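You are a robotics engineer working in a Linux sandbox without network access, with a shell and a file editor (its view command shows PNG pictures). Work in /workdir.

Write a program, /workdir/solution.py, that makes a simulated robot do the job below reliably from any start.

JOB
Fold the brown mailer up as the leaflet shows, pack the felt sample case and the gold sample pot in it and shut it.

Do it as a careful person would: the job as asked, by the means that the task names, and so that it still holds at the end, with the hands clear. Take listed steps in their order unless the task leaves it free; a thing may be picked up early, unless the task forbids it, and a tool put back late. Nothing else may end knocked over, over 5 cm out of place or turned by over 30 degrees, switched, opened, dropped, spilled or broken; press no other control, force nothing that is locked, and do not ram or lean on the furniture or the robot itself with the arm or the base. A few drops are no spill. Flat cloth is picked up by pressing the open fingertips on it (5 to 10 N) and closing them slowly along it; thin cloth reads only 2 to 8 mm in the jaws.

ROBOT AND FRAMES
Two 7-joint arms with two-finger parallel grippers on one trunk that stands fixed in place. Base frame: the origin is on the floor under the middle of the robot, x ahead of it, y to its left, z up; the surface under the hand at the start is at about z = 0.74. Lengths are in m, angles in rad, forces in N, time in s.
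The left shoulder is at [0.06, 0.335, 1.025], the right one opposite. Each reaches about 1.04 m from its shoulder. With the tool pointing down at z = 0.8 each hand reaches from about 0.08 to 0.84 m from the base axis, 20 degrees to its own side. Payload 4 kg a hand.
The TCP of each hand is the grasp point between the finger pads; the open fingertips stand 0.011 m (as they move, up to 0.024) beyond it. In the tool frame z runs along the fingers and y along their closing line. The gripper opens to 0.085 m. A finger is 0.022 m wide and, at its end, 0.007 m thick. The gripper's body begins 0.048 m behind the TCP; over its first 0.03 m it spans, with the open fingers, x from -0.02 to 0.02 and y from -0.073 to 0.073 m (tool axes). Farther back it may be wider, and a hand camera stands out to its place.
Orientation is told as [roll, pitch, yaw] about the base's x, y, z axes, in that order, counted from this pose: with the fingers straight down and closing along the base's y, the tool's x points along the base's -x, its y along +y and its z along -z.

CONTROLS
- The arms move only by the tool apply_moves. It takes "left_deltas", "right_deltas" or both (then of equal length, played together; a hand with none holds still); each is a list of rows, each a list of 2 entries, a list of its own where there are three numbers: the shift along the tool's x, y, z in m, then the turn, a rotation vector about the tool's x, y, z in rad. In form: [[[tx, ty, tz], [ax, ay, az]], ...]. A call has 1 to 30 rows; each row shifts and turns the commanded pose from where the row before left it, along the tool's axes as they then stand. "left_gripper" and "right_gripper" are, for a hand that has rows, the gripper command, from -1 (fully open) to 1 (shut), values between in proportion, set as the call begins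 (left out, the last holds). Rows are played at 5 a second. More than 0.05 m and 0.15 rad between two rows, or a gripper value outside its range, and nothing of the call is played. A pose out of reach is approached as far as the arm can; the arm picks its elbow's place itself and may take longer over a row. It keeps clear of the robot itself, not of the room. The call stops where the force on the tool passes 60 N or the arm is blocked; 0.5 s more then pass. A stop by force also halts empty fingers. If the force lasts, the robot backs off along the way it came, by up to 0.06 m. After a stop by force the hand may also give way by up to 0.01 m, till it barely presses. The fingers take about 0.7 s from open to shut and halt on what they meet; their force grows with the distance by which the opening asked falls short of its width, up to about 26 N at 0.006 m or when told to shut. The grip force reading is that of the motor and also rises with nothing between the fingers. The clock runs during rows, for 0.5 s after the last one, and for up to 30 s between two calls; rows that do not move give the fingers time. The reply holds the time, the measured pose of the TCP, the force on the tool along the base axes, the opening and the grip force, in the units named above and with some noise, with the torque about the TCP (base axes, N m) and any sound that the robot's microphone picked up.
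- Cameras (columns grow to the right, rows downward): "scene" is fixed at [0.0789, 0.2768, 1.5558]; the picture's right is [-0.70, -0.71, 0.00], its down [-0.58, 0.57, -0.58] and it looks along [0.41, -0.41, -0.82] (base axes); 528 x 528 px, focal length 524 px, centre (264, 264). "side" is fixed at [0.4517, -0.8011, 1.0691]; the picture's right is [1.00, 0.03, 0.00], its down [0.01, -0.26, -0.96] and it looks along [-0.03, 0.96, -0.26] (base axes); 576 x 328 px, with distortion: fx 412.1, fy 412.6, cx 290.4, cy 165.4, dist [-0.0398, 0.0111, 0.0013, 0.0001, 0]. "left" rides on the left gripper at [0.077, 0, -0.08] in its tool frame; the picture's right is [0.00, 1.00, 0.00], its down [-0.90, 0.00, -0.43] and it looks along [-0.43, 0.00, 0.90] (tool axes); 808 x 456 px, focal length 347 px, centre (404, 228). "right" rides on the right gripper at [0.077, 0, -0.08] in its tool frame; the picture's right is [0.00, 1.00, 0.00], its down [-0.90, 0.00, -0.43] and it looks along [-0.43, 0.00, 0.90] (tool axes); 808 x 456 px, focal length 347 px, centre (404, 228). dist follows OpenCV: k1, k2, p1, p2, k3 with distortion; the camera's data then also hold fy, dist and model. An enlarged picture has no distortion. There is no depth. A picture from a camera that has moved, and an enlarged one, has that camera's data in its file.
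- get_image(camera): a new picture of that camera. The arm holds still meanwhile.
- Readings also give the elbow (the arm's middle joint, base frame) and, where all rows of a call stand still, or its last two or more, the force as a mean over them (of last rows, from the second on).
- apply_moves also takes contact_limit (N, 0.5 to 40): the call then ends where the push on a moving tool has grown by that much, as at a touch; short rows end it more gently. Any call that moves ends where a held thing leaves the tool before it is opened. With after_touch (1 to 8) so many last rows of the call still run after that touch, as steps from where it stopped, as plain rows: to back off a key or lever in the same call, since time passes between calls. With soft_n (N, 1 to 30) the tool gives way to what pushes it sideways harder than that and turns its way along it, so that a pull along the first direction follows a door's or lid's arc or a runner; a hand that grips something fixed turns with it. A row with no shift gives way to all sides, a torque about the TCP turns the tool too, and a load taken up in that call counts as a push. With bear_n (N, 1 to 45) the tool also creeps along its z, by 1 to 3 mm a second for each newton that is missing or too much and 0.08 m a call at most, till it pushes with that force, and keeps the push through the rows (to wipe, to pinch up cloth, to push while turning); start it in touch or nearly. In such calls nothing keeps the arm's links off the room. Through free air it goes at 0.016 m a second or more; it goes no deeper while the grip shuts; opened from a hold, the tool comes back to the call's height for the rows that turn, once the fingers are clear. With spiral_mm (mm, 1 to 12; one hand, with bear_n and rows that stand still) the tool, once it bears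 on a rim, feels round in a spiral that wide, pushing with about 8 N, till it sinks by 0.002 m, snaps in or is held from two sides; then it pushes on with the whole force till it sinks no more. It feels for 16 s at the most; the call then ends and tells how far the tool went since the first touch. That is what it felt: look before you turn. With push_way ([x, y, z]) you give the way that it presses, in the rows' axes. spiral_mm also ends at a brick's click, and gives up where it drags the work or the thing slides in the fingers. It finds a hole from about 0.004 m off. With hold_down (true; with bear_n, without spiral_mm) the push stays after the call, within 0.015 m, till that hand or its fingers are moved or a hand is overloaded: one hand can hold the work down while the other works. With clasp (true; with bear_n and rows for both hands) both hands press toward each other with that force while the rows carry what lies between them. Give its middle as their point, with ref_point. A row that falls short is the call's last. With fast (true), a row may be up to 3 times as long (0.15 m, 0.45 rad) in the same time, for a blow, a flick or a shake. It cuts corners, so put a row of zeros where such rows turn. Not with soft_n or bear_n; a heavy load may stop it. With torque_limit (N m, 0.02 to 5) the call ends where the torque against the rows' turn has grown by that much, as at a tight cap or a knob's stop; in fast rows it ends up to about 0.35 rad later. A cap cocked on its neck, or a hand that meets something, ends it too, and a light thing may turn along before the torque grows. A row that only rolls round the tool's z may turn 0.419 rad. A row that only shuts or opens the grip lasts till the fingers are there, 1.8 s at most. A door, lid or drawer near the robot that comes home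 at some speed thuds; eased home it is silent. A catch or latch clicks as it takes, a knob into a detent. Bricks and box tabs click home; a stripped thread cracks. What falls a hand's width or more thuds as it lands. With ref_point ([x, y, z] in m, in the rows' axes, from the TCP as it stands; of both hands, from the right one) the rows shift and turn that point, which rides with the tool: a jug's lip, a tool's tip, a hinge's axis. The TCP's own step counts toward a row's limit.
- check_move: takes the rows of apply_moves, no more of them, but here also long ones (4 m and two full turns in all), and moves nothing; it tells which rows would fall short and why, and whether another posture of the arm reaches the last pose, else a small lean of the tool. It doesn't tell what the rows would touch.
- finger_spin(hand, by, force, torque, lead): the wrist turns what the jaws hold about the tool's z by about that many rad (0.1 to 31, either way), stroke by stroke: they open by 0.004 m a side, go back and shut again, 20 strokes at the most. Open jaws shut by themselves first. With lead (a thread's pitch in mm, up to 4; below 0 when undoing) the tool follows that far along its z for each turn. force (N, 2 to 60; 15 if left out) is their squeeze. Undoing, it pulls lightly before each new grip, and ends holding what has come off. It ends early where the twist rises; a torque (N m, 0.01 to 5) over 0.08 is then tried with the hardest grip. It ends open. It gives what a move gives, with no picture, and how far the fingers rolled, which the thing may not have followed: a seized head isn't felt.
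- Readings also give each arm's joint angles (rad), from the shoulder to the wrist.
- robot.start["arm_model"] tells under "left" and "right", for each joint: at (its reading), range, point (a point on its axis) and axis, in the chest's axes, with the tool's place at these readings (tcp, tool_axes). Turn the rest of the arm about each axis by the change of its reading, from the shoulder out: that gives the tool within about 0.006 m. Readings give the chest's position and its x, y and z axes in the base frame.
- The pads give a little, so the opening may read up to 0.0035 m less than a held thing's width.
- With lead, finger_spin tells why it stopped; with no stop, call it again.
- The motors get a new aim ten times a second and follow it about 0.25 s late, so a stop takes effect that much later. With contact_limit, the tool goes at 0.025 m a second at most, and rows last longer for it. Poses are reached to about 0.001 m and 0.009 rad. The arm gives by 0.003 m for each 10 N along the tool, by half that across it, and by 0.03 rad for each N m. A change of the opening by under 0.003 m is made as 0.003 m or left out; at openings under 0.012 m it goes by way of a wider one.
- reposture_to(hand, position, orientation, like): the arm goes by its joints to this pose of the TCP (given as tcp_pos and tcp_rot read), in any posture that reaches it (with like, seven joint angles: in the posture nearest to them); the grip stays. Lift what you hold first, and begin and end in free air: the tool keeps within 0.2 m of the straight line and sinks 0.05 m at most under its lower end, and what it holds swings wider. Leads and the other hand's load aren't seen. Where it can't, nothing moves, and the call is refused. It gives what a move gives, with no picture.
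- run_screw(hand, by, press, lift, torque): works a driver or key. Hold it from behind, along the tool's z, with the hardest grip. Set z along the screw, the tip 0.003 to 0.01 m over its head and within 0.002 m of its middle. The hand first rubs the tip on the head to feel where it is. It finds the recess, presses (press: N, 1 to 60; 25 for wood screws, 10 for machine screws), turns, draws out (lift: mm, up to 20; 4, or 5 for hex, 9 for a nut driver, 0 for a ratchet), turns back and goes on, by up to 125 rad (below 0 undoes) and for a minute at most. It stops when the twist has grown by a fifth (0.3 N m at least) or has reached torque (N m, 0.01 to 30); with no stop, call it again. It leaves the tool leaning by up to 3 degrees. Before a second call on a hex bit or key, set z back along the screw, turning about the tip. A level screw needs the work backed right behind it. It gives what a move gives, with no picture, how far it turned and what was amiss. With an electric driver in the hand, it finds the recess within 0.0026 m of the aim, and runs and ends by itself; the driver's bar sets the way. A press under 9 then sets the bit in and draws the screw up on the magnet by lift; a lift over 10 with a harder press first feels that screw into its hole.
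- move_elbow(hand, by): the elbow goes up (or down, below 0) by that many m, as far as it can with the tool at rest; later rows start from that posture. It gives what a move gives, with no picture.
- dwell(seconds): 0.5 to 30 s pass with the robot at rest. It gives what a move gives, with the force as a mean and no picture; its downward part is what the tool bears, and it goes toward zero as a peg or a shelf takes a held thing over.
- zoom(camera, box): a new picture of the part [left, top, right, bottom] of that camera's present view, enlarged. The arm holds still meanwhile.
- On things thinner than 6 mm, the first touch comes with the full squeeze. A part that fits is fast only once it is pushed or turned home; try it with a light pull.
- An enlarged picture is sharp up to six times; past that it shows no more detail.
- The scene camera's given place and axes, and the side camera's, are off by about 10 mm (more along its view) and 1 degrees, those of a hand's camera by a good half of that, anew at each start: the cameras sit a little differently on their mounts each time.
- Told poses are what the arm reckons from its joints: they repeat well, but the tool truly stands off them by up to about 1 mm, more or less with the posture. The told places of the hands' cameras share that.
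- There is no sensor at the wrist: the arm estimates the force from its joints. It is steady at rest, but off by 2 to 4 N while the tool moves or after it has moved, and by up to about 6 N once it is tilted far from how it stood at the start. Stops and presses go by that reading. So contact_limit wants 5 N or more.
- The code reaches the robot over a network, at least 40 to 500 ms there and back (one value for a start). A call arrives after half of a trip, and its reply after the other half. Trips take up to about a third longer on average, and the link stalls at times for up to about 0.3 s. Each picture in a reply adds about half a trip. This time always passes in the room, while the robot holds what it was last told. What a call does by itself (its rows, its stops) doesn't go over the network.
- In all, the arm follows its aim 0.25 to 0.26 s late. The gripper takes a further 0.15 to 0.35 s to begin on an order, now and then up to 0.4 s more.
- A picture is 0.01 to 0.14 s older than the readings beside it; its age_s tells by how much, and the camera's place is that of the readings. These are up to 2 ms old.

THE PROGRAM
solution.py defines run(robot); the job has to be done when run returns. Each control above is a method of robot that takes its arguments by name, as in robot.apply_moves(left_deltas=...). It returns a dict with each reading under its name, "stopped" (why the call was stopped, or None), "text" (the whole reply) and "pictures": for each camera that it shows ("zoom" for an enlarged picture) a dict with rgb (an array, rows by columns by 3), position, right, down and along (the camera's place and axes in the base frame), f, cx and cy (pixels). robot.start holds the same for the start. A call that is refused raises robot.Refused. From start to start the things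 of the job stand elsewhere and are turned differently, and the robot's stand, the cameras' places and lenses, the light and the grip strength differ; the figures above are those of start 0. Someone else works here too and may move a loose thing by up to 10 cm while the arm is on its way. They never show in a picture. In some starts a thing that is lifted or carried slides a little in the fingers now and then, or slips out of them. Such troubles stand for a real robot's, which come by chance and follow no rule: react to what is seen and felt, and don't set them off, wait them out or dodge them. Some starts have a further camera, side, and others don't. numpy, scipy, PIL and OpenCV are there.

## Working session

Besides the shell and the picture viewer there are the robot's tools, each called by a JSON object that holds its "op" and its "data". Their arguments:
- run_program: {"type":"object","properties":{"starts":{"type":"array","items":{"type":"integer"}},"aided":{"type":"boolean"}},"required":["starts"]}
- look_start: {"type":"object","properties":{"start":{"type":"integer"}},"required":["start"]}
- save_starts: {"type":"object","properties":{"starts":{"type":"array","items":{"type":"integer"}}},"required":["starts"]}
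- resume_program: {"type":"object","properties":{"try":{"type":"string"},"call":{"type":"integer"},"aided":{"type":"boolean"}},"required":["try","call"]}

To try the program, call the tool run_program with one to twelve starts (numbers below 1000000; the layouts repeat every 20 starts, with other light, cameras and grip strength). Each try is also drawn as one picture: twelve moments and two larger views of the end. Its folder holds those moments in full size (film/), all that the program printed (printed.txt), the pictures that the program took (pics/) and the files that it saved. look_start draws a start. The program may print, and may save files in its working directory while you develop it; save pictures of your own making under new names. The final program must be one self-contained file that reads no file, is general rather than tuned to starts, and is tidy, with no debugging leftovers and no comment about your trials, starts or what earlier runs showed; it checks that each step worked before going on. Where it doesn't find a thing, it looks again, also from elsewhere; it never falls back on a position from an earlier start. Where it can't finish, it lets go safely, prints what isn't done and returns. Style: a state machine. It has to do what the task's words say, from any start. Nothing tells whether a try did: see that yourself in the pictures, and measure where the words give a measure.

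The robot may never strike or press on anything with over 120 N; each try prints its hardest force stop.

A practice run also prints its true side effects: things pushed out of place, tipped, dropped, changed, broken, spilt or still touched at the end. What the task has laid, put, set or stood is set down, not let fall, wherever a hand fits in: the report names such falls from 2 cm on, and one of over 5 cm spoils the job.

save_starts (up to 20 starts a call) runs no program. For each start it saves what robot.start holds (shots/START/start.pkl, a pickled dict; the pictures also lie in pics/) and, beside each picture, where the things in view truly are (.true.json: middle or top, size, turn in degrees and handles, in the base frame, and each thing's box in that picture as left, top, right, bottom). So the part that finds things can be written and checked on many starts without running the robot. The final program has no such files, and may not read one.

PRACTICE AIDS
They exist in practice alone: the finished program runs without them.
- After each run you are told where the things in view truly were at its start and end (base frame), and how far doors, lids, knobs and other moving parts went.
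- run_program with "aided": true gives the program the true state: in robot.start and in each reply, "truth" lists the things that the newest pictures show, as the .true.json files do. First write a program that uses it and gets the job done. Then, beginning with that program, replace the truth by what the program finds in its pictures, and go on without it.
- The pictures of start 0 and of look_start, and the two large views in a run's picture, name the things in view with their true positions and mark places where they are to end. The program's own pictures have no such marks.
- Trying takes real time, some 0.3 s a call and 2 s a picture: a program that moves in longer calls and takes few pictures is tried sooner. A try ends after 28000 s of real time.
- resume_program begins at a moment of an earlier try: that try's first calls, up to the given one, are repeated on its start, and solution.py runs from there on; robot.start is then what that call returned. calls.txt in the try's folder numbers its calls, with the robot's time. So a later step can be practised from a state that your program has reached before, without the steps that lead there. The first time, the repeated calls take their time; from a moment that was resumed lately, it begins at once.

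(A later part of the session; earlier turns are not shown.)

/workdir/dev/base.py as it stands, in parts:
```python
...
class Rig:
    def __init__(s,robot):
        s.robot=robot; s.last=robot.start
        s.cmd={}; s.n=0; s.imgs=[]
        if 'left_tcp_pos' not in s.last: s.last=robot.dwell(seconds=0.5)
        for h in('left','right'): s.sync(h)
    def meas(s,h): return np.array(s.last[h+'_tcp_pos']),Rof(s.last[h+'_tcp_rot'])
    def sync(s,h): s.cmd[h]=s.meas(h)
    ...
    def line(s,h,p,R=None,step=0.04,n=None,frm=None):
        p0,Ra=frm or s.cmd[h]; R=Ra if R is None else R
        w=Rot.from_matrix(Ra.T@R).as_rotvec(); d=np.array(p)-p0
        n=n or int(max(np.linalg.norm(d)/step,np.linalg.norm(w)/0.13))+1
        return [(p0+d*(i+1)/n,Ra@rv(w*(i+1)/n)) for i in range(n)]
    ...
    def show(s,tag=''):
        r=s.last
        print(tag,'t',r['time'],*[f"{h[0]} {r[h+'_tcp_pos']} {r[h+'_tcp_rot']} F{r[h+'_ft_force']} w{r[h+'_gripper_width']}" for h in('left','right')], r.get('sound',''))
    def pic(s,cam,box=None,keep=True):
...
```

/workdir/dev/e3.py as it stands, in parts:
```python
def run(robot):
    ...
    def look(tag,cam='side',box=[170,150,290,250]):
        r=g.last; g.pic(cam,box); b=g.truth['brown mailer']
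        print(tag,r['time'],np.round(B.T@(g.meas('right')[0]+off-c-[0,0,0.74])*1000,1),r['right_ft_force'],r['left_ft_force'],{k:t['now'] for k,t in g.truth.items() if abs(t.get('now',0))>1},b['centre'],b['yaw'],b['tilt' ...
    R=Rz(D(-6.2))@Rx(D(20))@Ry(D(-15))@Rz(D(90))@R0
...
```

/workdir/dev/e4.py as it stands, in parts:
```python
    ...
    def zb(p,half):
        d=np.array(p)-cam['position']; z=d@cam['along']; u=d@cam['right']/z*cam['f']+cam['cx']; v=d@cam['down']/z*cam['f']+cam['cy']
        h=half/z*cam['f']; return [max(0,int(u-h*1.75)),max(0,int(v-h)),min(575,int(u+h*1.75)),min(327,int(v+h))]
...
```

View /workdir/t.png

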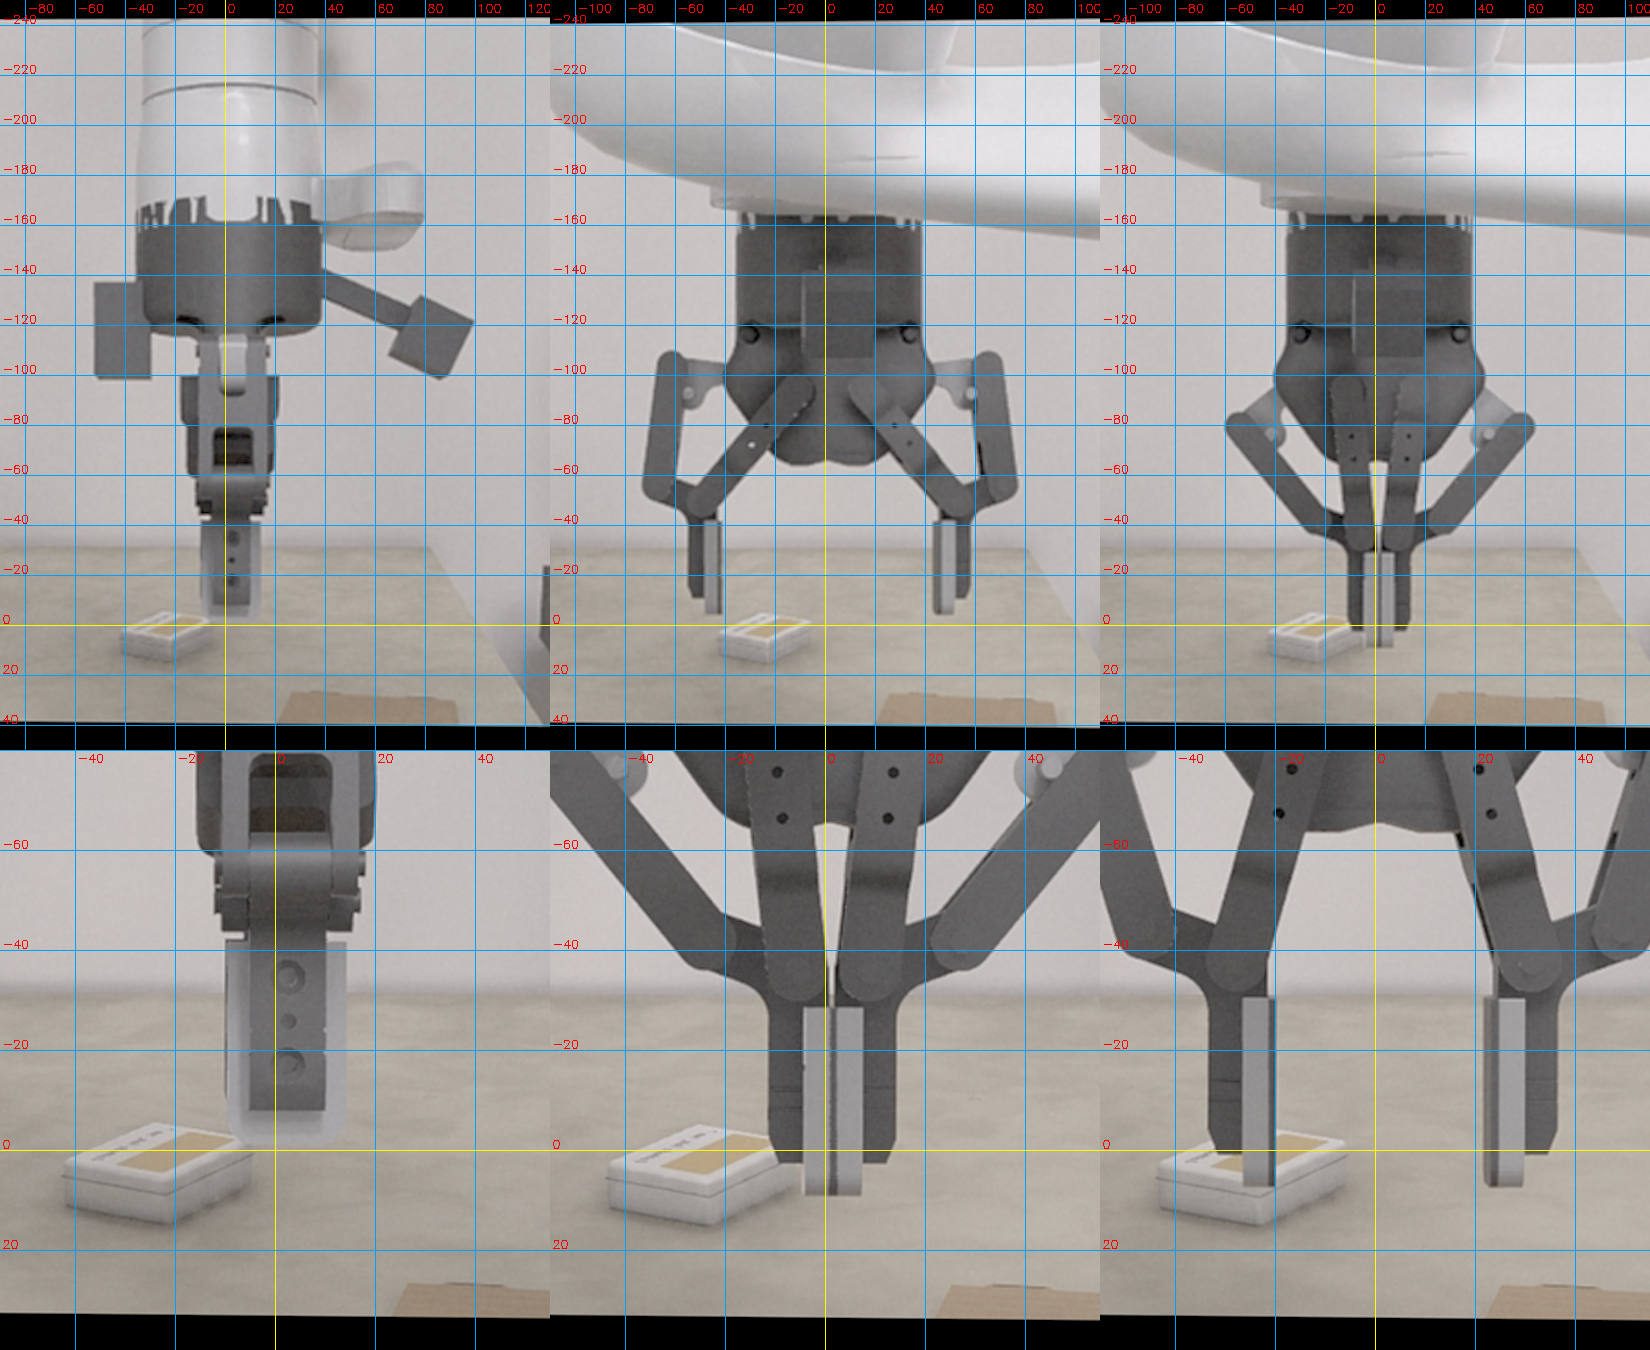

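```bash
mkdir -p /workdir/dev && cd /workdir && cat > dev/lsim.py <<'E'
"""Local stand-in: hinged blank + two floating hands, same calls as the real robot."""
import numpy as np, mujoco, cv2, pickle
from scipy.spatial import ConvexHull
from scipy.spatial.transform import Rotation as Rot
from PIL import Image
R0=np.diag([-1.,1,-1]); T=2.8; ZT=0.74
def mx(p): return [(-x,y) for x,y in p]
def my(p): return [(x,-y) for x,y in p]
def rect(x0,x1,y0,y1): return [(x0,y0),(x1,y0),(x1,y1),(x0,y1)]
EAR=[(90,59.5),(138,59.5),(141.5,62.5),(141.5,96.3),(117.5,110.6),(90,112.8)]
WING=[(82.1,118),(88,118),(100,123),(117,139),(133,163),(133,200),(82.1,218.5)]
TUCK=[(-80,225),(80,225),(80,258),(74,272),(60,277.5),(-60,277.5),(-74,272),(-80,258)]
# name: parent, pivot, axis, outline, crease length
P={'front':('base',(0,-56.5),(-1,0),rect(-90,90,-115.1,-56.5),180),
   'back':('base',(0,56.5),(1,0),rect(-90,90,56.5,115.7),180),
   'lid':('back',(0,115.7),(1,0),rect(-83.5,83.5,115.7,225),167),
   'tuck':('lid',(0,225),(1,0),TUCK,160)}
for s,f,k in(('r',lambda p:p,1),('l',mx,-1)):
    P[s+'fe']=('front',(90*k,0),(0,-k),f(my(EAR)),54); P[s+'be']=('back',(90*k,0),(0,-k),f(EAR),54)
    P[s+'wing']=('lid',(82.1*k,0),(0,-k),f(WING),100)
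    P[s+'out']=('base',(93.2*k,0),(0,-k),f(rect(93.2,152.3,-57.3,57.3)),113)
    P[s+'top']=(s+'out',(152.3*k,0),(0,-k),f(rect(152.3,159.1,-53,53)),106)
    P[s+'in']=(s+'top',(159.1*k,0),(0,-k),f([(159.1,-53),(216.3,-52),(216.3,52),(159.1,53)]),106)
NAMES=list(P)
def v(a): return ' '.join(f'{x/1000:.6f}' for x in np.ravel(a))
def build(mu):
    meshes=[]; 
    def mesh(pts):
        meshes.append(f'<mesh name="m{len(meshes)}" vertex="{v(pts)}"/>'); return f'm{len(meshes)-1}'
    def slab(o): return mesh([(x,y,z) for x,y in o for z in(-T/2,T/2)])
    def body(n):
        par,pv,ax,o,L=P[n]; k=mu['k']*L/1000
        return (f'<body name="{n}"><joint name="{n}" pos="{v([*pv,0])}" axis="{ax[0]} {ax[1]} 0" stiffness="{k}" damping="{k*0.03}" frictionloss="{k*0.03}" armature="2e-5" range="-178 178" solreffriction="0.004 1" solimpfriction="0.99 0.999 0.001"/>'
                f'<geom class="card" type="mesh" mesh="{slab(o)}"/>'+''.join(body(c) for c in P if P[c][0]==n)+'</body>')
    box=f'<body name="base" pos="0.45 0 0.7414"><joint type="free" name="base" armature="0"/><geom class="card" type="mesh" mesh="{slab(rect(-93.2,93.2,-56.5,56.5))}"/>'+''.join(body(c) for c in P if P[c][0]=='base')+'</body>'
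    def prism(yz,hx,k=1): return mesh([(x,k*y,z) for y,z in yz for x in(-hx,hx)])
    def cyl(r,z0,z1): return mesh([(r*np.cos(a),r*np.sin(a),z) for a in np.arange(12)*np.pi/6 for z in(z0,z1)])
    def cub(x0,x1,y,z0,z1): return mesh([(x,yy,z) for x in(x0,x1) for yy in(-y,y) for z in(z0,z1)])
    hands='';eq='';act=''
    for i,h in enumerate(('left','right')):
        ct=2<<i; g=lambda m,nm,cl='hand': f'<geom name="{h}_{nm}" class="{cl}" type="mesh" mesh="{m}" contype="{ct}" conaffinity="{7-ct}"/>'
        cam=mesh([(82+a*.9*12+c*-.43*12,b*12,-101+a*.43*12+c*.9*12) for a in(-1,1) for b in(-1,1) for c in(-1,1)])
        s=f'<body name="{h}" pos="0.4 {0.3-0.6*i} 1.1" gravcomp="1"><freejoint name="{h}"/><inertial pos="0 0 0" mass="3" diaginertia=".03 .03 .03"/><site name="{h}"/>'
        s+=g(prism([(-20,-50),(20,-50),(42,-82),(37,-101),(-37,-101),(-42,-82)],15),'palm')+g(cyl(38.5,-101,-310),'body')+g(cub(-55,-32,14,-123,-84),'block')+g(cam,'cam')+g(cub(37,79,45,-171,-135),'bump')
        s+=g(mesh([(x,y,z+d) for x,z in((37,-122),(74,-107)) for y in(-6,6) for d in(-5,5)]),'strut')
        for j,k in enumerate((1,-1)):
            J=lambda nm,y,z: f'<joint name="{h}{nm}{j}" pos="{v([0,k*y,z])}" axis="{k} 0 0" armature="0.002" damping="0.02"/><inertial pos="0 0 0" mass=".02" diaginertia="1e-5 1e-5 1e-5"/>'
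            s+=f'<body gravcomp="1">{J("k",13.2,-77.5)}'+g(prism([(8,-73),(17,-83),(55,-37),(46,-29)],17,k),f'knuckle{j}')
            s+=f'<body gravcomp="1">{J("f",50.2,-33.5)}'+g(cub(0,0,0,0,0) if 0 else mesh([(x,k*y,z) for x in(-11,11) for y in(42.7,49.4) for z in(-26.5,11)]),f'pad{j}','pad')
            s+=g(prism([(48,-30),(55.7,-30),(55.7,0),(54,4.5),(48,4.5)],7.5,k),f'back{j}')+g(prism([(44,-36),(55.7,-26),(70,-34),(72,-44),(62,-46),(46,-40)],11,k),f'foll{j}')+'</body></body>'
            s+=f'<body gravcomp="1">{J("d",30.6,-83.5)}'+g(prism([(56,-93),(68,-94),(75,-38),(63,-36)],13.5,k),f'coup{j}')+'</body>'
            sr='solref="0.004 1" solimp="0.99 0.999 0.001"'
            eq+=f'<joint joint1="{h}f{j}" joint2="{h}k{j}" polycoef="0 -1 0 0 0" {sr}/><joint joint1="{h}d{j}" joint2="{h}k{j}" {sr}/>'
        eq+=f'<joint joint1="{h}k0" joint2="{h}k1" {sr}/>'
        hands+=s+f'</body><body name="{h}m" mocap="true"><site name="{h}m"/></body>'
        act+=f'<position name="{h}g" joint="{h}k0" kp="55" kv="0.6" forcerange="-2.9 2.9"/>'
    items=f'<body name="case" pos="0.5 0.4 0.7485"><freejoint name="case"/><geom name="case" type="box" size=".029 .021 .0085" mass="0.03" conaffinity="7"/></body><body name="pot" pos="0.5 -0.4 0.7485"><freejoint name="pot"/><geom name="pot" type="cylinder" size=".022 .0085" mass="0.03" conaffinity="7"/></body>'
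    return f'''<mujoco><option timestep="0.001" integrator="implicitfast" cone="elliptic" impratio="10"/>
<default><geom solref="0.003 1" solimp="0.97 0.995 0.0005" friction="{mu['table']} 0.002 0.0001"/>
<default class="card"><geom density="190" friction="{mu['card']} 0.002 0.0001" conaffinity="7"/></default>
<default class="hand"><geom priority="1" friction="{mu['hand']} 0.002 0.0001"/></default><default class="pad"><geom priority="2" friction="{mu['pad']} 0.002 0.0001"/></default></default>
<asset>{''.join(meshes)}</asset><worldbody><geom name="table" type="plane" pos="0 0 0.74" size="2 2 1" conaffinity="7"/>{box}{hands}{items}</worldbody><equality>{eq}</equality><actuator>{act}</actuator></mujoco>'''
def qof(w): return np.arctan2(37,44)-np.arcsin((37-(85.4-w)/2)/57.49)
def wof(q): return 85.4-2*(37-57.49*np.sin(np.arctan2(37,44)-q))
class Refused(Exception): pass
class Local:
    Refused=Refused
    def __init__(s,pose=(0.45,0,-90),**mu):
        s.mu=dict(dict(k=0.86,card=0.4,table=0.5,hand=0.4,pad=1.0),**mu)
        s.m=m=mujoco.MjModel.from_xml_string(build(s.mu)); s.d=d=mujoco.MjData(m)
        s.qa=np.array([m.joint(n).qposadr[0] for n in NAMES]); s.acc=np.zeros(len(NAMES))
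        a=np.radians(pose[2]); d.qpos[:7]=[pose[0],pose[1],0.7414,np.cos(a/2),0,0,np.sin(a/2)]
        s.cmd={'left':(np.array([0.45,0.3,1.05]),R0),'right':(np.array([0.45,-0.3,1.05]),R0)}
        s.aim=dict(s.cmd); s.grip={'left':85.4,'right':85.4}; s.gw=dict(s.grip); s.gd={'left':0,'right':0}
        for h,(p,R) in s.cmd.items():
            a=m.joint(h).qposadr[0]; d.qpos[a:a+7]=[*p,*Rot.from_matrix(R).as_quat(scalar_first=True)]
        s.F={h:np.zeros(3) for h in s.cmd}; s.log={}; s.frames=[]; s.latched={'l':False,'r':False}; s.trace=[]
        s.bid={h:m.body(h).id for h in s.cmd}; s.dof={h:m.joint(h).dofadr[0] for h in s.cmd}
        for h in s.cmd: m.dof_damping[s.dof[h]:s.dof[h]+6]=[300,300,300,2.5,2.5,2.5]
        mujoco.mj_forward(m,d); s.start=s.reply(None); s.every=0; s.next=0
        s.gname=[m.geom(i).name or m.body(m.geom_bodyid[i]).name for i in range(m.ngeom)]
    def state(s): return pickle.dumps((s.d,s.m.qpos_spring.copy(),s.acc,s.cmd,s.aim,s.grip,s.gw,s.latched))
    def restore(s,b):
        d,q,s.acc,s.cmd,s.aim,s.grip,s.gw,s.latched=pickle.loads(b); mujoco.mj_copyData(s.d,s.m,d); s.m.qpos_spring[:]=q; s.start=s.reply(None)
    def pose(s,h): return s.d.xpos[s.bid[h]].copy(),s.d.xmat[s.bid[h]].reshape(3,3).copy()
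    def tick(s):
        m,d=s.m,s.d
        for i,h in enumerate(s.cmd):
            p,R=s.pose(h); q,Q=s.aim[h]
            s.F[h]=F=R@((R.T@(q-p))*[3000,3000,3300]); E=Q@R.T
            d.xfrc_applied[s.bid[h]]=[*F,*(33*0.5*np.array([E[2,1]-E[1,2],E[0,2]-E[2,0],E[1,0]-E[0,1]]))]
            if s.gd[h]>0: s.gd[h]-=0.005
            else: s.gw[h]+=np.clip(s.grip[h]-s.gw[h],-0.6,0.6)
            d.ctrl[i]=qof(s.gw[h])
        mujoco.mj_step(m,d,5)
        e=d.qpos[s.qa]-m.qpos_spring[s.qa]; x=np.maximum(abs(e)-(0.227+0.739*s.acc),0)/1.739
        m.qpos_spring[s.qa]+=np.sign(e)*x; s.acc+=x
        for k in 'lr':
            a=s.angles()
            if not s.latched[k] and a[k+'out']>84 and abs(a[k+'out']+a[k+'top']+a[k+'in']-270)<2.5:
                s.latched[k]=True
                for n in('out','top','in'): m.jnt_stiffness[m.joint(k+n).id]=3; m.dof_damping[m.joint(k+n).dofadr[0]]=0.03
            if s.latched[k]:
                for n in('out','top','in'): m.qpos_spring[m.joint(k+n).qposadr[0]]=np.pi/2
        if int(d.time*200)%10==0:
            f=np.zeros(6)
            for i in range(d.ncon):
                a,b=sorted((s.gname[d.contact.geom[i][0]],s.gname[d.contact.geom[i][1]]),key=lambda n:not n.startswith(('left','right')))
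                if a.startswith(('left_','right_')):
                    mujoco.mj_contactForce(m,d,i,f); s.log[a+':'+b]=max(s.log.get(a+':'+b,0),f[0])
        if s.every and d.time>=s.next: s.snap(); s.next=d.time+s.every
    def angles(s): return dict(zip(NAMES,np.degrees(s.d.qpos[s.qa])))
    def boxpose(s):
        R=s.d.xmat[1].reshape(3,3); return s.d.xpos[1].copy(),np.degrees(np.arctan2(R[1,0],R[0,0])),np.degrees(np.arccos(min(1,R[2,2])))
    def reply(s,stop):
        r={'stopped':stop,'text':'','time':round(s.d.time,2)}
        for h in s.cmd:
            p,R=s.pose(h); r[h+'_tcp_pos']=p.round(4).tolist(); r[h+'_tcp_rot']=Rot.from_matrix(R@R0).as_euler('xyz').round(3).tolist()
            r[h+'_ft_force']=(-s.F[h]).round(1).tolist(); r[h+'_gripper_width']=round(wof(s.d.joint(h+'k0').qpos[0])/1000,4)
        return r
    def dwell(s,seconds):
        for _ in range(int(seconds*200)): s.tick()
        return s.reply(None)
    def apply_moves(s,left_deltas=None,right_deltas=None,left_gripper=None,right_gripper=None,contact_limit=None):
        rows={h:r for h,r in(('left',left_deltas),('right',right_deltas)) if r}
        for h,g in(('left',left_gripper),('right',right_gripper)):
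            if g is not None and h in rows: s.grip[h]=85.4*(1-g)/2-(4 if g>0.99 else 0); s.gd[h]=0.15
        F0={h:s.F[h].copy() for h in rows}; stop=None
        for i in range(len(next(iter(rows.values())))):
            a={}
            for h,r in rows.items():
                t,w=np.array(r[i][0]),np.array(r[i][1])
                if np.linalg.norm(t)>0.05 or np.linalg.norm(w)>0.15: raise Refused('row too long')
                p,R=s.cmd[h]; a[h]=(p,R@t,R,Rot.from_rotvec(w/40).as_matrix()); s.cmd[h]=(p+R@t,R@Rot.from_rotvec(w).as_matrix())
            n=40 if not contact_limit else int(max(40,max(np.linalg.norm(x[1]) for x in a.values())/0.025*200))
            for k in range(1,n+1):
                for h,(p,t,R,dR) in a.items():
                    s.aim[h]=(p+t*k/n,s.aim[h][1]@dR if k<=40 else s.aim[h][1])
                s.tick()
                for h in rows:
                    Fc=s.F[h]-300*s.d.qvel[s.dof[h]:s.dof[h]+3]
                    if (contact_limit and k>10 and np.linalg.norm(Fc-F0[h])>contact_limit) or (np.linalg.norm(Fc)>60 and np.linalg.norm(s.d.qvel[s.dof[h]:s.dof[h]+3])<0.03): stop='contact' if contact_limit else 'force'
                if stop: break
            if stop:
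                for h in rows: s.cmd[h]=s.pose(h)
            s.aim=dict(s.cmd)
            if stop: break
        s.dwell(0.5); return s.reply(stop)
    def draw(s,az,el,size=(420,340),scale=1100,at=(0,20,70)):
        m,d=s.m,s.d; W,H=size; c,yaw,_=s.boxpose(); B=Rot.from_euler('z',getattr(s,'vyaw',yaw),degrees=True).as_matrix()
        az,el=np.radians([az,el]); fw=B@np.array([-np.sin(az)*np.cos(el),np.cos(az)*np.cos(el),-np.sin(el)]); rt=B@np.array([np.cos(az),np.sin(az),0]); dn=np.cross(fw,rt)
        V=np.stack([rt,dn,fw]); o=np.array([c[0],c[1],ZT])+B@np.array(at)/1000
        img=np.full((H,W,3),235,np.uint8); zb=np.full((H,W),9.,'f')
        if not hasattr(s,'hull'):
            s.hull={}
            for g in range(1,m.ngeom):
                if m.geom_type[g]==7: k=m.geom_dataid[g]; p=m.mesh_vert[m.mesh_vertadr[k]:m.mesh_vertadr[k]+m.mesh_vertnum[k]].astype(float)
                elif m.geom_type[g]==6: p=np.array([(x,y,z) for x in(-1,1) for y in(-1,1) for z in(-1,1)])*m.geom_size[g]
                else: p=np.array([(.022*np.cos(a),.022*np.sin(a),z) for a in np.arange(12)*np.pi/6 for z in(-.0085,.0085)])
                h=ConvexHull(p); F={}
                for f,e in zip(h.simplices,h.equations): F.setdefault(tuple(e[:3].round(2)+0),set()).update(f)
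                s.hull[g]=(p,[(np.array(n),list(i)) for n,i in F.items()])
        X,Y=np.meshgrid(np.arange(W,dtype='f'),np.arange(H,dtype='f'))
        for g,(p,faces) in s.hull.items():
            R=V@d.geom_xmat[g].reshape(3,3); q=p@R.T+V@(d.geom_xpos[g]-o); nm=s.gname[g]
            col=np.array((120,150,230) if nm.startswith('left') else (120,210,130) if nm.startswith('right') else (230,60,60) if nm in('pot','case') else (225,170,110))*(1.15 if 'pad' in nm else 1)
            uv=q[:,:2]*scale+[W/2,H/2]
            for n,i in faces:
                n=R@n
                if n[2]>-0.02: continue
                poly=cv2.convexHull((uv[i]*16).astype('i')); x,y,w,h=cv2.boundingRect(poly//16); x0,y0,x1,y1=max(x,0),max(y,0),min(x+w+1,W),min(y+h+1,H)
                if x1<=x0 or y1<=y0: continue
                k=np.zeros((y1-y0,x1-x0),np.uint8); pp=poly-np.array([x0*16,y0*16],'i'); cv2.fillConvexPoly(k,pp,2,8,4); cv2.polylines(k,[pp],True,1,1,8,4)
                z=np.clip(q[i[0],2]-(n[0]*(X[y0:y1,x0:x1]-uv[i[0],0])+n[1]*(Y[y0:y1,x0:x1]-uv[i[0],1]))/scale/n[2],q[i,2].min(),q[i,2].max())
                ok=(k>0)&(z<zb[y0:y1,x0:x1]+1e-4); zb[y0:y1,x0:x1][ok]=z[ok]
                img[y0:y1,x0:x1][ok]=np.clip(col*(0.55-0.45*n[2])*np.where(k[ok]==1,0.45,1)[:,None],0,255)
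        return img
    views=[(35,30)]; kw={}
    def snap(s,tag=''):
        for az,el in s.views:
            im=s.draw(az,el,**s.kw); cv2.putText(im,f'{s.d.time:.1f} {tag}',(4,14),0,0.45,(0,0,0)); s.frames.append(im)
    def sheet(s,name='t.png',cols=4):
        f=s.frames+[s.frames[0]*0]*(-len(s.frames)%cols)
        Image.fromarray(np.vstack([np.hstack(f[i:i+cols]) for i in range(0,len(f),cols)])).save(name); s.frames=[]
if __name__=='__main__':
    import time
    r=Local(); t=time.time(); r.apply_moves(right_deltas=[[[0,0.03,0.025],[0,0,0]]]*8,right_gripper=1,left_deltas=[[[0,-0.02,0.025],[0,0,0.1]]]*8); print(time.time()-t,r.d.time,r.reply(None),r.m.body_subtreemass[1])
    r.views=[(35,30),(0,0),(90,0),(0,89)]; r.snap(); r.sheet()
E
python3 dev/lsim.py
```

```text
0.18568634986877441 2.0999999999998797 {'stopped': None, 'text': '', 'time': 2.1, 'left_tcp_pos': [0.3966, 0.1536, 0.85], 'left_tcp_rot': [-0.0, 0.0, -0.8], 'left_ft_force': [0.1, 0.1, 0.0], 'left_gripper_width': np.float64(0.0854), 'right_tcp_pos': [0.45, -0.06, 0.85], 'right_tcp_rot': [-0.0, 0.0, 0.0], 'right_ft_force': [-0.0, -0.1, 0.0], 'right_gripper_width': np.float64(-0.004)} 0.06030968267372064
```

View /workdir/t.png

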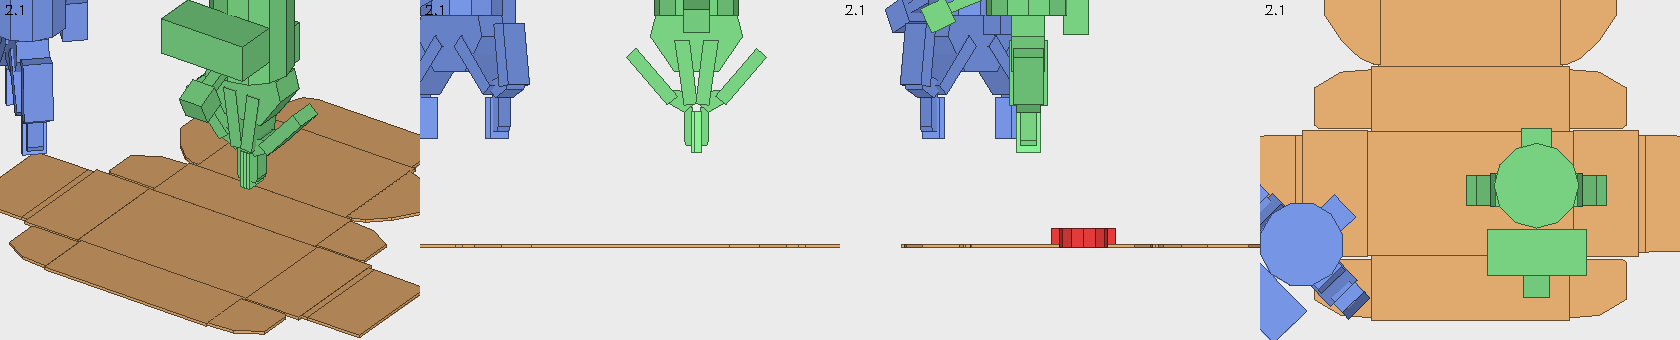

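```bash
cd /workdir; cat dev/e2.py; echo ------; cat dev/e3.py; echo -----; cat runs/017_start14/printed.txt | cut -c1-260 | head -40; head -20 runs/017_start14/calls.txt | cut -c1-200
```

```text
def run(robot):
    g=Rig(robot)
    c=np.array([0.466,-0.018,0]); B=Rz(D(-96.6))
    W=lambda x,y,z: c+B@np.array([x,y,0])/1000+[0,0,0.74+z/1000]
    R=Rz(D(-6.6))@R0
    g.play(left=g.line('left',W(-60,20,45),R),right=g.line('right',W(60,-135,45),R),lg=1,rg=1); g.show()
    g.go('left',W(-60,20,15),n=10,contact_limit=6); g.show('touch base')
    g.go('left',g.cmd['left'][0],n=3); g.show('zero rows')
    g.go('right',W(60,-135,15),n=10,contact_limit=6); g.show('touch table')
    g.go('right',g.cmd['right'][0],n=3); g.show('zero rows')
    for k in range(5):
        g.go('right',g.cmd['right'][0]+[0,0,0.0005],n=1); g.last=robot.dwell(seconds=0.5); g.show('up')
    g.go('left',g.cmd['left'][0],n=3,bear_n=12,hold_down=True); g.show('hold')
    g.pic('scene',[100,220,320,400]); g.angles()
    g.pic('side',[150,130,400,300]); g.angles()
    g.pic('left');g.pic('right')
    g.sheet(cols=2,w=700)
------
def run(robot):
    g=Rig(robot)
    c=np.array([0.468,-0.019,0]); B=Rz(D(-96.2))
    W=lambda x,y,z: c+B@np.array([x,y,0])/1000+[0,0,0.74+z/1000]
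    def look(tag,cam='side',box=[170,150,290,250]):
        r=g.last; g.pic(cam,box); b=g.truth['brown mailer']
        print(tag,r['time'],np.round(B.T@(g.meas('right')[0]+off-c-[0,0,0.74])*1000,1),r['right_ft_force'],r['left_ft_force'],{k:t['now'] for k,t in g.truth.items() if abs(t.get('now',0))>1},b['centre'],b['yaw'],b['tilt'])
    R=Rz(D(-6.2))@Rx(D(20))@Ry(D(-15))@Rz(D(90))@R0
    off=R@np.array([0.011,-0.008,0.024])
    P=lambda y,z,x=72: W(x,y,z)-off
    def push(a,r=45): return (P(-56.5-r*np.cos(D(a))-1.4*np.sin(D(a)),1.4+r*np.sin(D(a))-1.4*np.cos(D(a))),R)
    g.go('right',P(-100,30),R)
    g.play(right=[push(a) for a in (45,60,75,90,105,120)]); look('120')
    g.last=robot.dwell(seconds=20); look('20s')
    g.play(right=[push(a) for a in (105,90,75,60,45,30)]+[(P(-110,25),R)]); look('release')
    g.play(right=[push(a) for a in (45,60,75,90,105,120,130,140)]); look('140')
    g.play(right=[push(a) for a in (150,160)]); look('160')
    g.play(right=[push(a) for a in (168,175)]); look('175')
    g.play(right=[push(a) for a in (160,140,120,105,90,75,60,45)]+[(P(-110,30),R)]); look('release')
    g.sheet(cols=4,w=400)
-----
62 20.6 [ 44.3 -88.7  47.5] [-13.1, -3.1, 10.8] {'front wall': 55.1} [0.468, -0.019, 0.741] -96.0 0
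release 22.4 [  43.9 -130.    54.8] [-1.7, -1.5, -0.2] {'front wall': 24.2} [0.468, -0.019, 0.741] -96.0 0
90 29.5 [ 24.1 -59.1  39.2] [-2.8, -2.0, 0.9] {'front wall': 90.1} [0.468, -0.019, 0.741] -96.0 0
release 32.0 [ 23.5 -90.9  19.8] [-0.3, -2.6, -0.1] {'front wall': 52.3} [0.468, -0.019, 0.741] -96.0 0
4s 36.9 [ 23.5 -90.5  20.1] [-0.2, -2.1, 0.6] {'front wall': 52.5} [0.468, -0.019, 0.741] -96.0 0
120 38.9 [ 23.3 -37.8  38.9] [-4.9, -0.5, -1.8] {'front wall': 115.8} [0.468, -0.019, 0.741] -96.0 0
release 41.0 [ 23.5 -90.5  19.8] [-0.5, -3.1, -0.7] {'front wall': 57.8} [0.468, -0.019, 0.741] -96.0 0
145 43.5 [ 22.7 -26.6  33.3] [-9.5, -2.2, 4.9] {'front wall': 132.0} [0.468, -0.019, 0.741] -96.0 0
release 46.0 [ 23.7 -84.3  28.3] [0.4, -1.1, -0.2] {'front wall': 67.3} [0.468, -0.019, 0.741] -96.0 0
10s 56.9 [ 23.7 -84.4  28.5] [0.4, -1.1, -0.1] {'front wall': 67.3} [0.468, -0.019, 0.741] -96.0 0
1 3.4 s apply_moves
2 6.6 s apply_moves
3 7.9 s apply_moves
4 9.5 s apply_moves
5 11.0 s apply_moves
6 14.2 s apply_moves
7 16.0 s apply_moves
8 16.2 s zoom
9 17.5 s apply_moves
10 17.7 s zoom
11 19.3 s apply_moves
12 20.6 s apply_moves
13 20.7 s zoom
14 22.4 s apply_moves
15 22.6 s zoom
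16 24.2 s apply_moves
17 26.0 s apply_moves
18 27.4 s apply_moves
19 29.5 s apply_moves
20 29.7 s zoom
```

```bash
cd /workdir; cat > dev/lay.py <<'E'
import pickle,numpy as np,cv2,json,glob
from PIL import Image
S=380
def rect(p,z=0.74):
    Y,X=np.meshgrid(np.arange(0.55,-0.55,-1/S),np.arange(0.9,0.15,-1/S))
    P=np.stack([X,Y,0*X+z],-1)-p['position']; d=P@p['along']
    u=P@p['right']/d*p['f']+p['cx']-0.5; v=P@p['down']/d*p['f']+p['cy']-0.5
    u[d<=0]=-9
    return cv2.remap(p['rgb'],u.astype('f'),v.astype('f'),cv2.INTER_LINEAR)
ims=[]
for s in range(20):
    st=pickle.load(open(f'shots/{s}/start.pkl','rb'))
    o=rect(st['pictures']['scene']); o=np.clip(o*(150/np.median(o[o>0])),0,255).astype('uint8')
    px=lambda x,y:(int((0.55-y)*S),int((0.9-x)*S))
    for x in(0.3,0.7): cv2.line(o,px(x,0.55),px(x,-0.55),(0,255,255),1)
    for y in(-0.22,0.22): cv2.line(o,px(0.3,y),px(0.7,y),(0,255,255),1)
    for f in glob.glob(f'shots/{s}/pics/*.true.json'):
        for t in json.load(open(f))['things']:
            if t['name'] in('felt sample case','gold sample pot'): cv2.circle(o,px(*t['centre'][:2]),12,(255,0,255),1)
    cv2.putText(o,str(s),(4,16),0,0.6,(255,255,0),2); ims.append(o)
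Image.fromarray(np.vstack([np.hstack(ims[i:i+4]) for i in range(0,20,4)])).save('t.png')
E
python3 dev/lay.py
```

```text
(no output)
```

View /workdir/t.png

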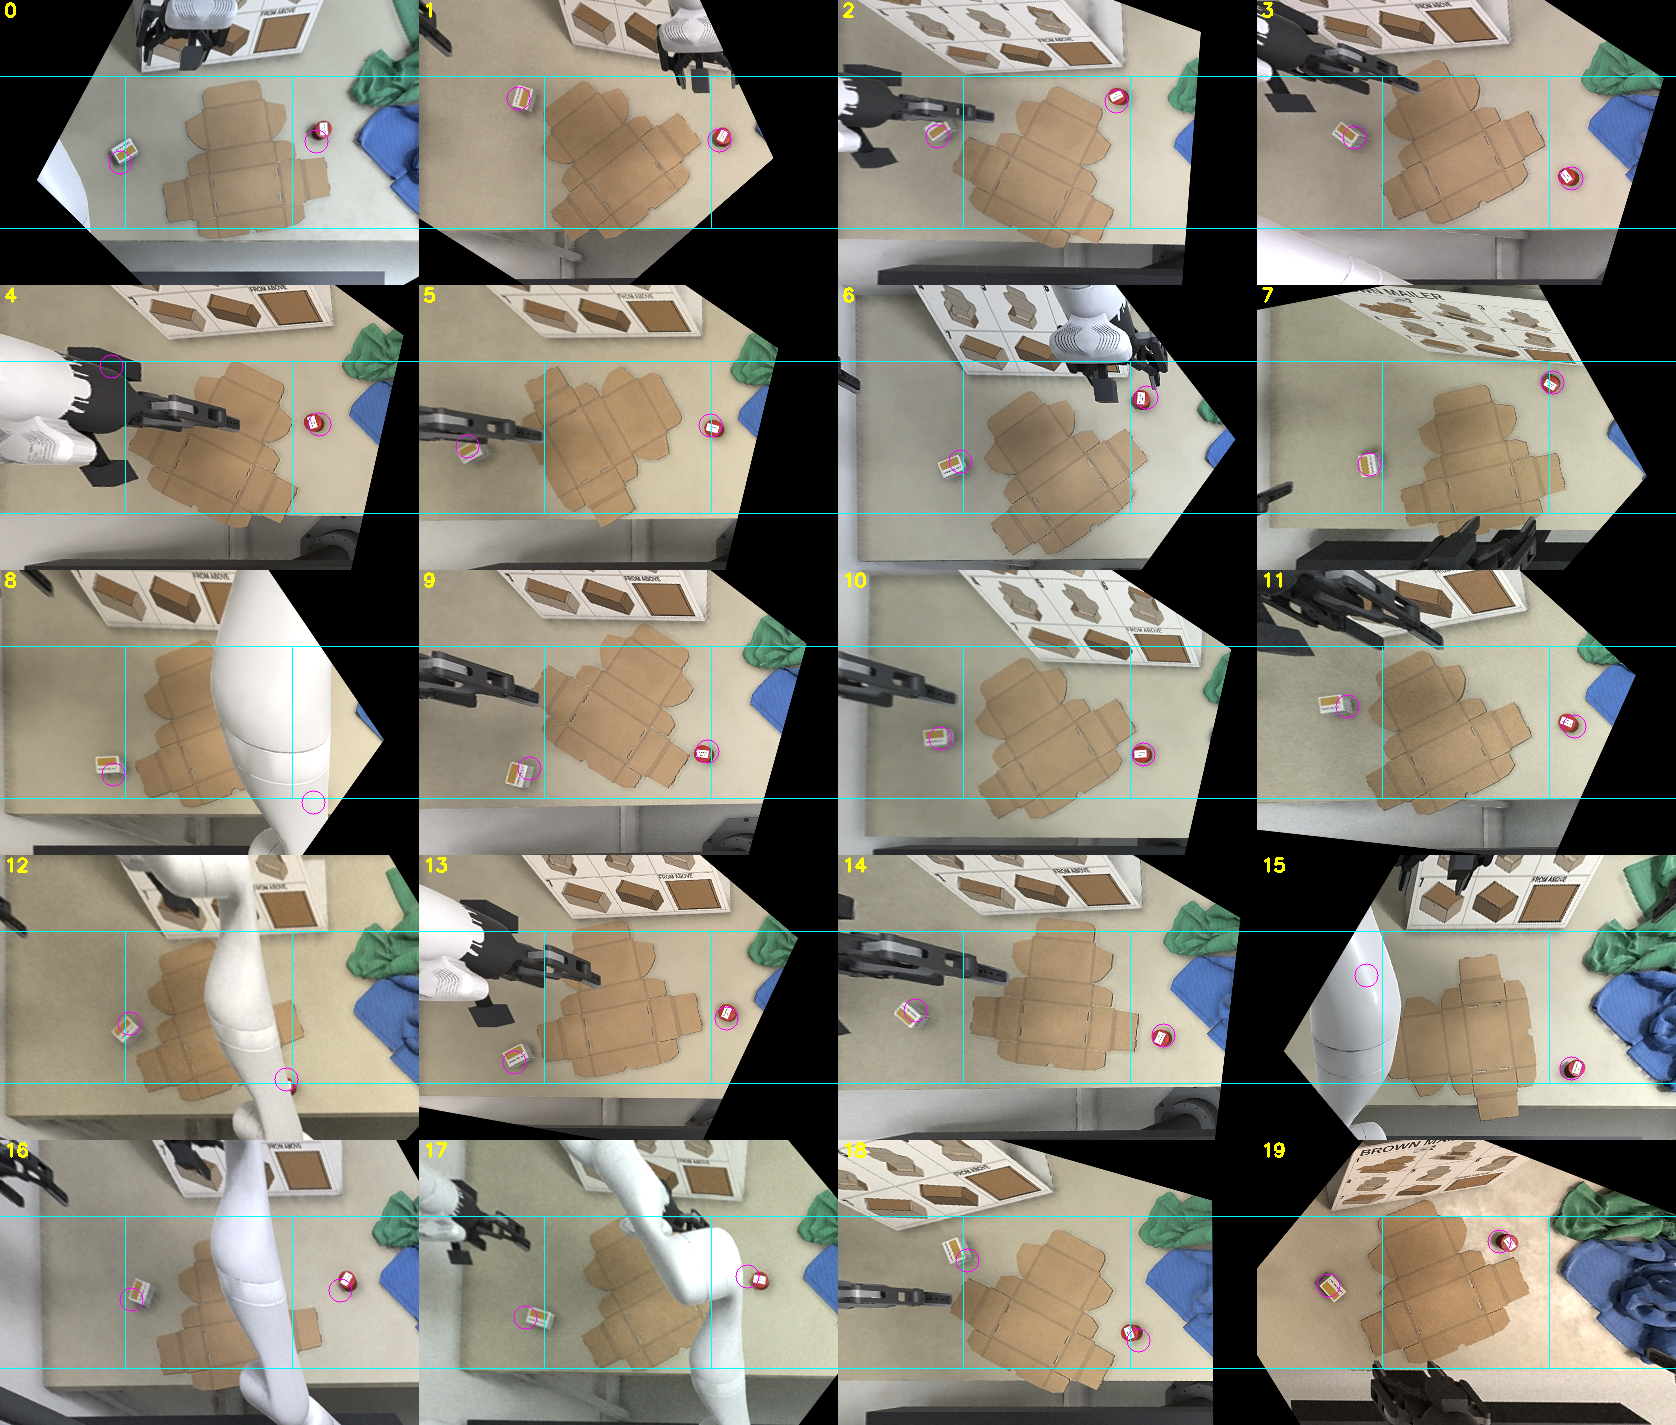

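```bash
cd /workdir; cat > dev/motion.py <<'E'
import numpy as np
import cv2
from scipy.spatial.transform import Rotation

FINGERS_DOWN = np.diag([-1.0, 1.0, -1.0])
OPEN = 85.0


def sin(a):
    return np.sin(np.radians(a))


def cos(a):
    return np.cos(np.radians(a))


def turn(vector_deg):
    return Rotation.from_rotvec(np.array(vector_deg, float), degrees=True).as_matrix()


def leaning(lean):
    """The rotation that tips an upright hand's wrist toward +x and +y by these angles."""
    return turn([-lean[1], lean[0], 0])


def tip_length(width):
    """How far the fingertips stand beyond the TCP at this opening."""
    return np.sqrt(57.5 ** 2 - (37 - (85.4 - width) / 2) ** 2) - 33


def tool_axes(pose):
    """A pose is x, y, z (mm), the bearing of the hand's camera and the hand's lean (degrees)."""
    return leaning(pose[4:6]) @ turn([0, 0, pose[3] + 180]) @ FINGERS_DOWN


class Frame:
    """A level frame on the table: origin (mm, base frame) and heading of its x axis."""

    def __init__(self, x, y, z, yaw):
        self.origin, self.yaw = np.array([x, y, z], float), yaw
        self.axes = turn([0, 0, yaw])

    def world(self, points):
        return self.origin + np.asarray(points, float) @ self.axes.T

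    def local(self, points):
        return (np.asarray(points, float) - self.origin) @ self.axes


class Hand:
    """One gripper. Its moves are written for the right hand; the left one mirrors them."""

    def __init__(self, name):
        self.name, self.side = name, 1 if name == "right" else -1
        self.aim = np.array([0, 0, 0, -180.0, 0, 0])
        self.pose, self.force = self.aim.copy(), np.zeros(3)
        self.width = self.opening = OPEN

    def read(self, reply):
        axes = Rotation.from_euler("xyz", reply[self.name + "_tcp_rot"]).as_matrix()
        up = axes[:, 2]
        lean = up[:2] * np.degrees(np.arctan2(np.hypot(*up[:2]), up[2])) / max(np.hypot(*up[:2]), 1e-9)
        level = leaning(lean).T @ axes
        spin = np.degrees(np.arctan2(level[1, 0], level[0, 0])) - 180
        spin += 360 * round((self.aim[3] - spin) / 360)
        self.pose = np.array([*np.array(reply[self.name + "_tcp_pos"]) * 1000, spin, *lean])
        self.force = np.array(reply[self.name + "_ft_force"])
        self.opening = reply[self.name + "_gripper_width"] * 1000

    def place(self, frame, at, spin, lean=(0, 0), ref=(0, 0, 0), width=None):
        """The pose that puts the point `ref` (from between the fingertips, hand upright) at `at`."""
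        flip = np.array([self.side, 1, 1])
        lean = np.array(lean) * flip[:2]
        spin = spin if self.side > 0 else -180 - spin
        reach = np.array(ref) * flip - [0, 0, tip_length(self.width if width is None else width)]
        tcp = frame.world(np.array(at) * flip - leaning(lean) @ reach)
        return np.array([*tcp, spin + frame.yaw, *(frame.axes[:2, :2] @ lean)])

    def shifted(self, x=0, y=0, z=0):
        return self.aim + [x, y, z, 0, 0, 0]

    def drawn_back(self, by):
        return self.shifted(*(-by * tool_axes(self.aim)[:, 2]))


class Arms:
    """Plays paths of poses as rows and keeps track of what was commanded."""

    def __init__(self, robot):
        self.robot = robot
        self.left, self.right = Hand("left"), Hand("right")
        self.hands = self.left, self.right
        self.take(robot.start if "left_tcp_pos" in robot.start else robot.dwell(seconds=0.5))
        for hand in self.hands:
            hand.aim, hand.width = hand.pose.copy(), min(hand.opening, OPEN)

    def other(self, hand):
        return self.left if hand is self.right else self.right

    def take(self, reply):
        self.reply = reply
        for hand in self.hands:
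            hand.read(reply)

    @staticmethod
    def steps(start, poses, step, swing):
        path = []
        for pose in poses:
            change = pose - start
            angle = Rotation.from_matrix(tool_axes(start).T @ tool_axes(pose)).magnitude()
            angle = max(np.degrees(angle), abs(change[3]) + 0.3 * np.hypot(*change[4:]))
            n = int(max(np.linalg.norm(change[:3]) / step, angle / swing)) + 1
            path += [start + change * (i + 1) / n for i in range(n)]
            start = pose
        return path

    def move(self, paths, widths=None, step=45.0, swing=7.5, **options):
        """paths: hand -> pose or poses; widths: hand -> opening, set as the move begins."""
        widths = dict(widths or {})
        paths = {**{hand: hand.aim for hand in widths}, **paths}
        paths = {h: self.steps(h.aim, np.reshape(p, (-1, 6)), step, swing) for h, p in paths.items()}
        count = max(len(path) for path in paths.values())
        for hand, width in widths.items():
            count = max(count, 1 + int(abs(width - hand.width) / 25))
        for path in paths.values():
            path += [path[-1]] * (count - len(path))
        for first in range(0, count, 30):
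            call = dict(options)
            for hand, path in paths.items():
                rows = []
                for pose in path[first:first + 30]:
                    axes = tool_axes(hand.aim)
                    rows.append([(axes.T @ (pose - hand.aim)[:3] / 1000).tolist(),
                                 Rotation.from_matrix(axes.T @ tool_axes(pose)).as_rotvec().tolist()])
                    hand.aim = pose
                call[hand.name + "_deltas"] = rows
                if hand in widths:
                    hand.width = widths.pop(hand)
                    call[hand.name + "_gripper"] = float(np.clip(1 - 2 * hand.width / OPEN, -1, 1))
            self.take(self.robot.apply_moves(**call))
            for hand in paths:
                if self.reply["stopped"] or f"{hand.name} hand out of reach" in self.reply["text"]:
                    hand.aim = hand.pose.copy()
            if self.reply["stopped"]:
                return False
        return True

    def touch(self, hand, depth=20.0, limit=6.0):
        """Lowers the hand till it touches; tells whether it did."""
        return not self.move({hand: hand.shifted(z=-depth)}, step=3.0, contact_limit=limit)
E
cat > dev/lrun.py <<'E'
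import sys,os,pickle,time; sys.path.insert(0,'dev')
from lsim import *
from motion import *
def setup(load=None,**mu):
    r=Local(**mu); 
    if load: b,aims=pickle.load(open(f'/tmp/{load}.pk','rb')); r.restore(b)
    A=Arms(r)
    if load:
        for h,(a,w) in zip(A.hands,aims): h.aim=a; h.width=w
    return r,A
def save(r,A,name): pickle.dump((r.state(),[(h.aim,h.width) for h in A.hands]),open(f'/tmp/{name}.pk','wb'))
def frame(r):
    c,yaw,_=r.boxpose(); return Frame(c[0]*1000,c[1]*1000,740,yaw)
def rep(r,tag,snap=True):
    c,yaw,t=r.boxpose()
    print(f'{tag:10s} t{r.d.time:.0f} box',(c*1000).round(1),round(yaw,1),round(t,1),' '.join(f'{k}{a:.0f}' for k,a in r.angles().items() if abs(a)>2),'|',' '.join(f"{k.replace('right_','R').replace('left_','L')}={f:.0f}" for k,f in r.log.items() if f>0.2)); r.log={}
    if snap: r.snap(tag)
E
cat > dev/l1.py <<'E'
from lrun import *
r,A=setup(); L,R=A.hands; F=frame(r)
r.views=[(80,10)]; r.kw=dict(scale=1000,at=(0,30,90))
def hold(h,at,spin,lean,press=10):
    A.move({h:h.place(F,[*at,18],spin,lean,width=OPEN)},{h:OPEN}); A.touch(h,25); A.move({h:h.shifted(z=-press)},step=4)
hold(L,(0,100),-270,(0,15)); rep(r,'hold')
# front wall
def edge(a,rad,lean): return R.place(F,(0,-56.5-rad*cos(a)-1.4*sin(a),1.4+rad*sin(a)-1.4*cos(a)),-360,(0,-lean),ref=(0,-R.width/2,0))
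A.move({R:edge(0,63,4)+[0,0,14,0,0,0]},{R:OPEN}); A.touch(R); rep(r,'touch')
dz=R.aim[2]-edge(0,63,4)[2]; print(dz)
A.move({R:[edge(0,53,4)]+[edge(a,53,4) for a in(5,10,20,30)]},step=5); rep(r,'30')
A.move({R:[edge(40,52,8),edge(55,48,12),edge(70,44,12)]},step=8); rep(r,'70')
A.move({R:[edge(a,44,12) for a in(85,100,115)]},{R:30},step=8); rep(r,'115')
r.sheet()
E
python3 dev/l1.py
```

```text
hold       t8 box [450.    0.  741.4] -90.0 0.0  | Lpad0:back=8 Lpad1:back=8
touch      t18 box [450.   -0.  741.4] -90.0 0.0  | Lpad0:back=8 Lpad1:back=8 Rpad0:table=5
0.08103033903728374
30         t20 box [450.5  -0.  741.4] -90.0 0.0 front29 | Lpad0:back=8 Lpad1:back=8 Rpad0:front=9
70         t22 box [450.8  -0.  741.4] -90.0 0.0 front65 | Rpad0:front=17 Lpad0:back=8 Lpad1:back=8
115        t24 box [450.8  -0.  741.4] -90.0 0.0 front142 rfe-45 lfe-45 | Rpad0:front=35 Lpad0:back=8 Lpad1:back=8
```

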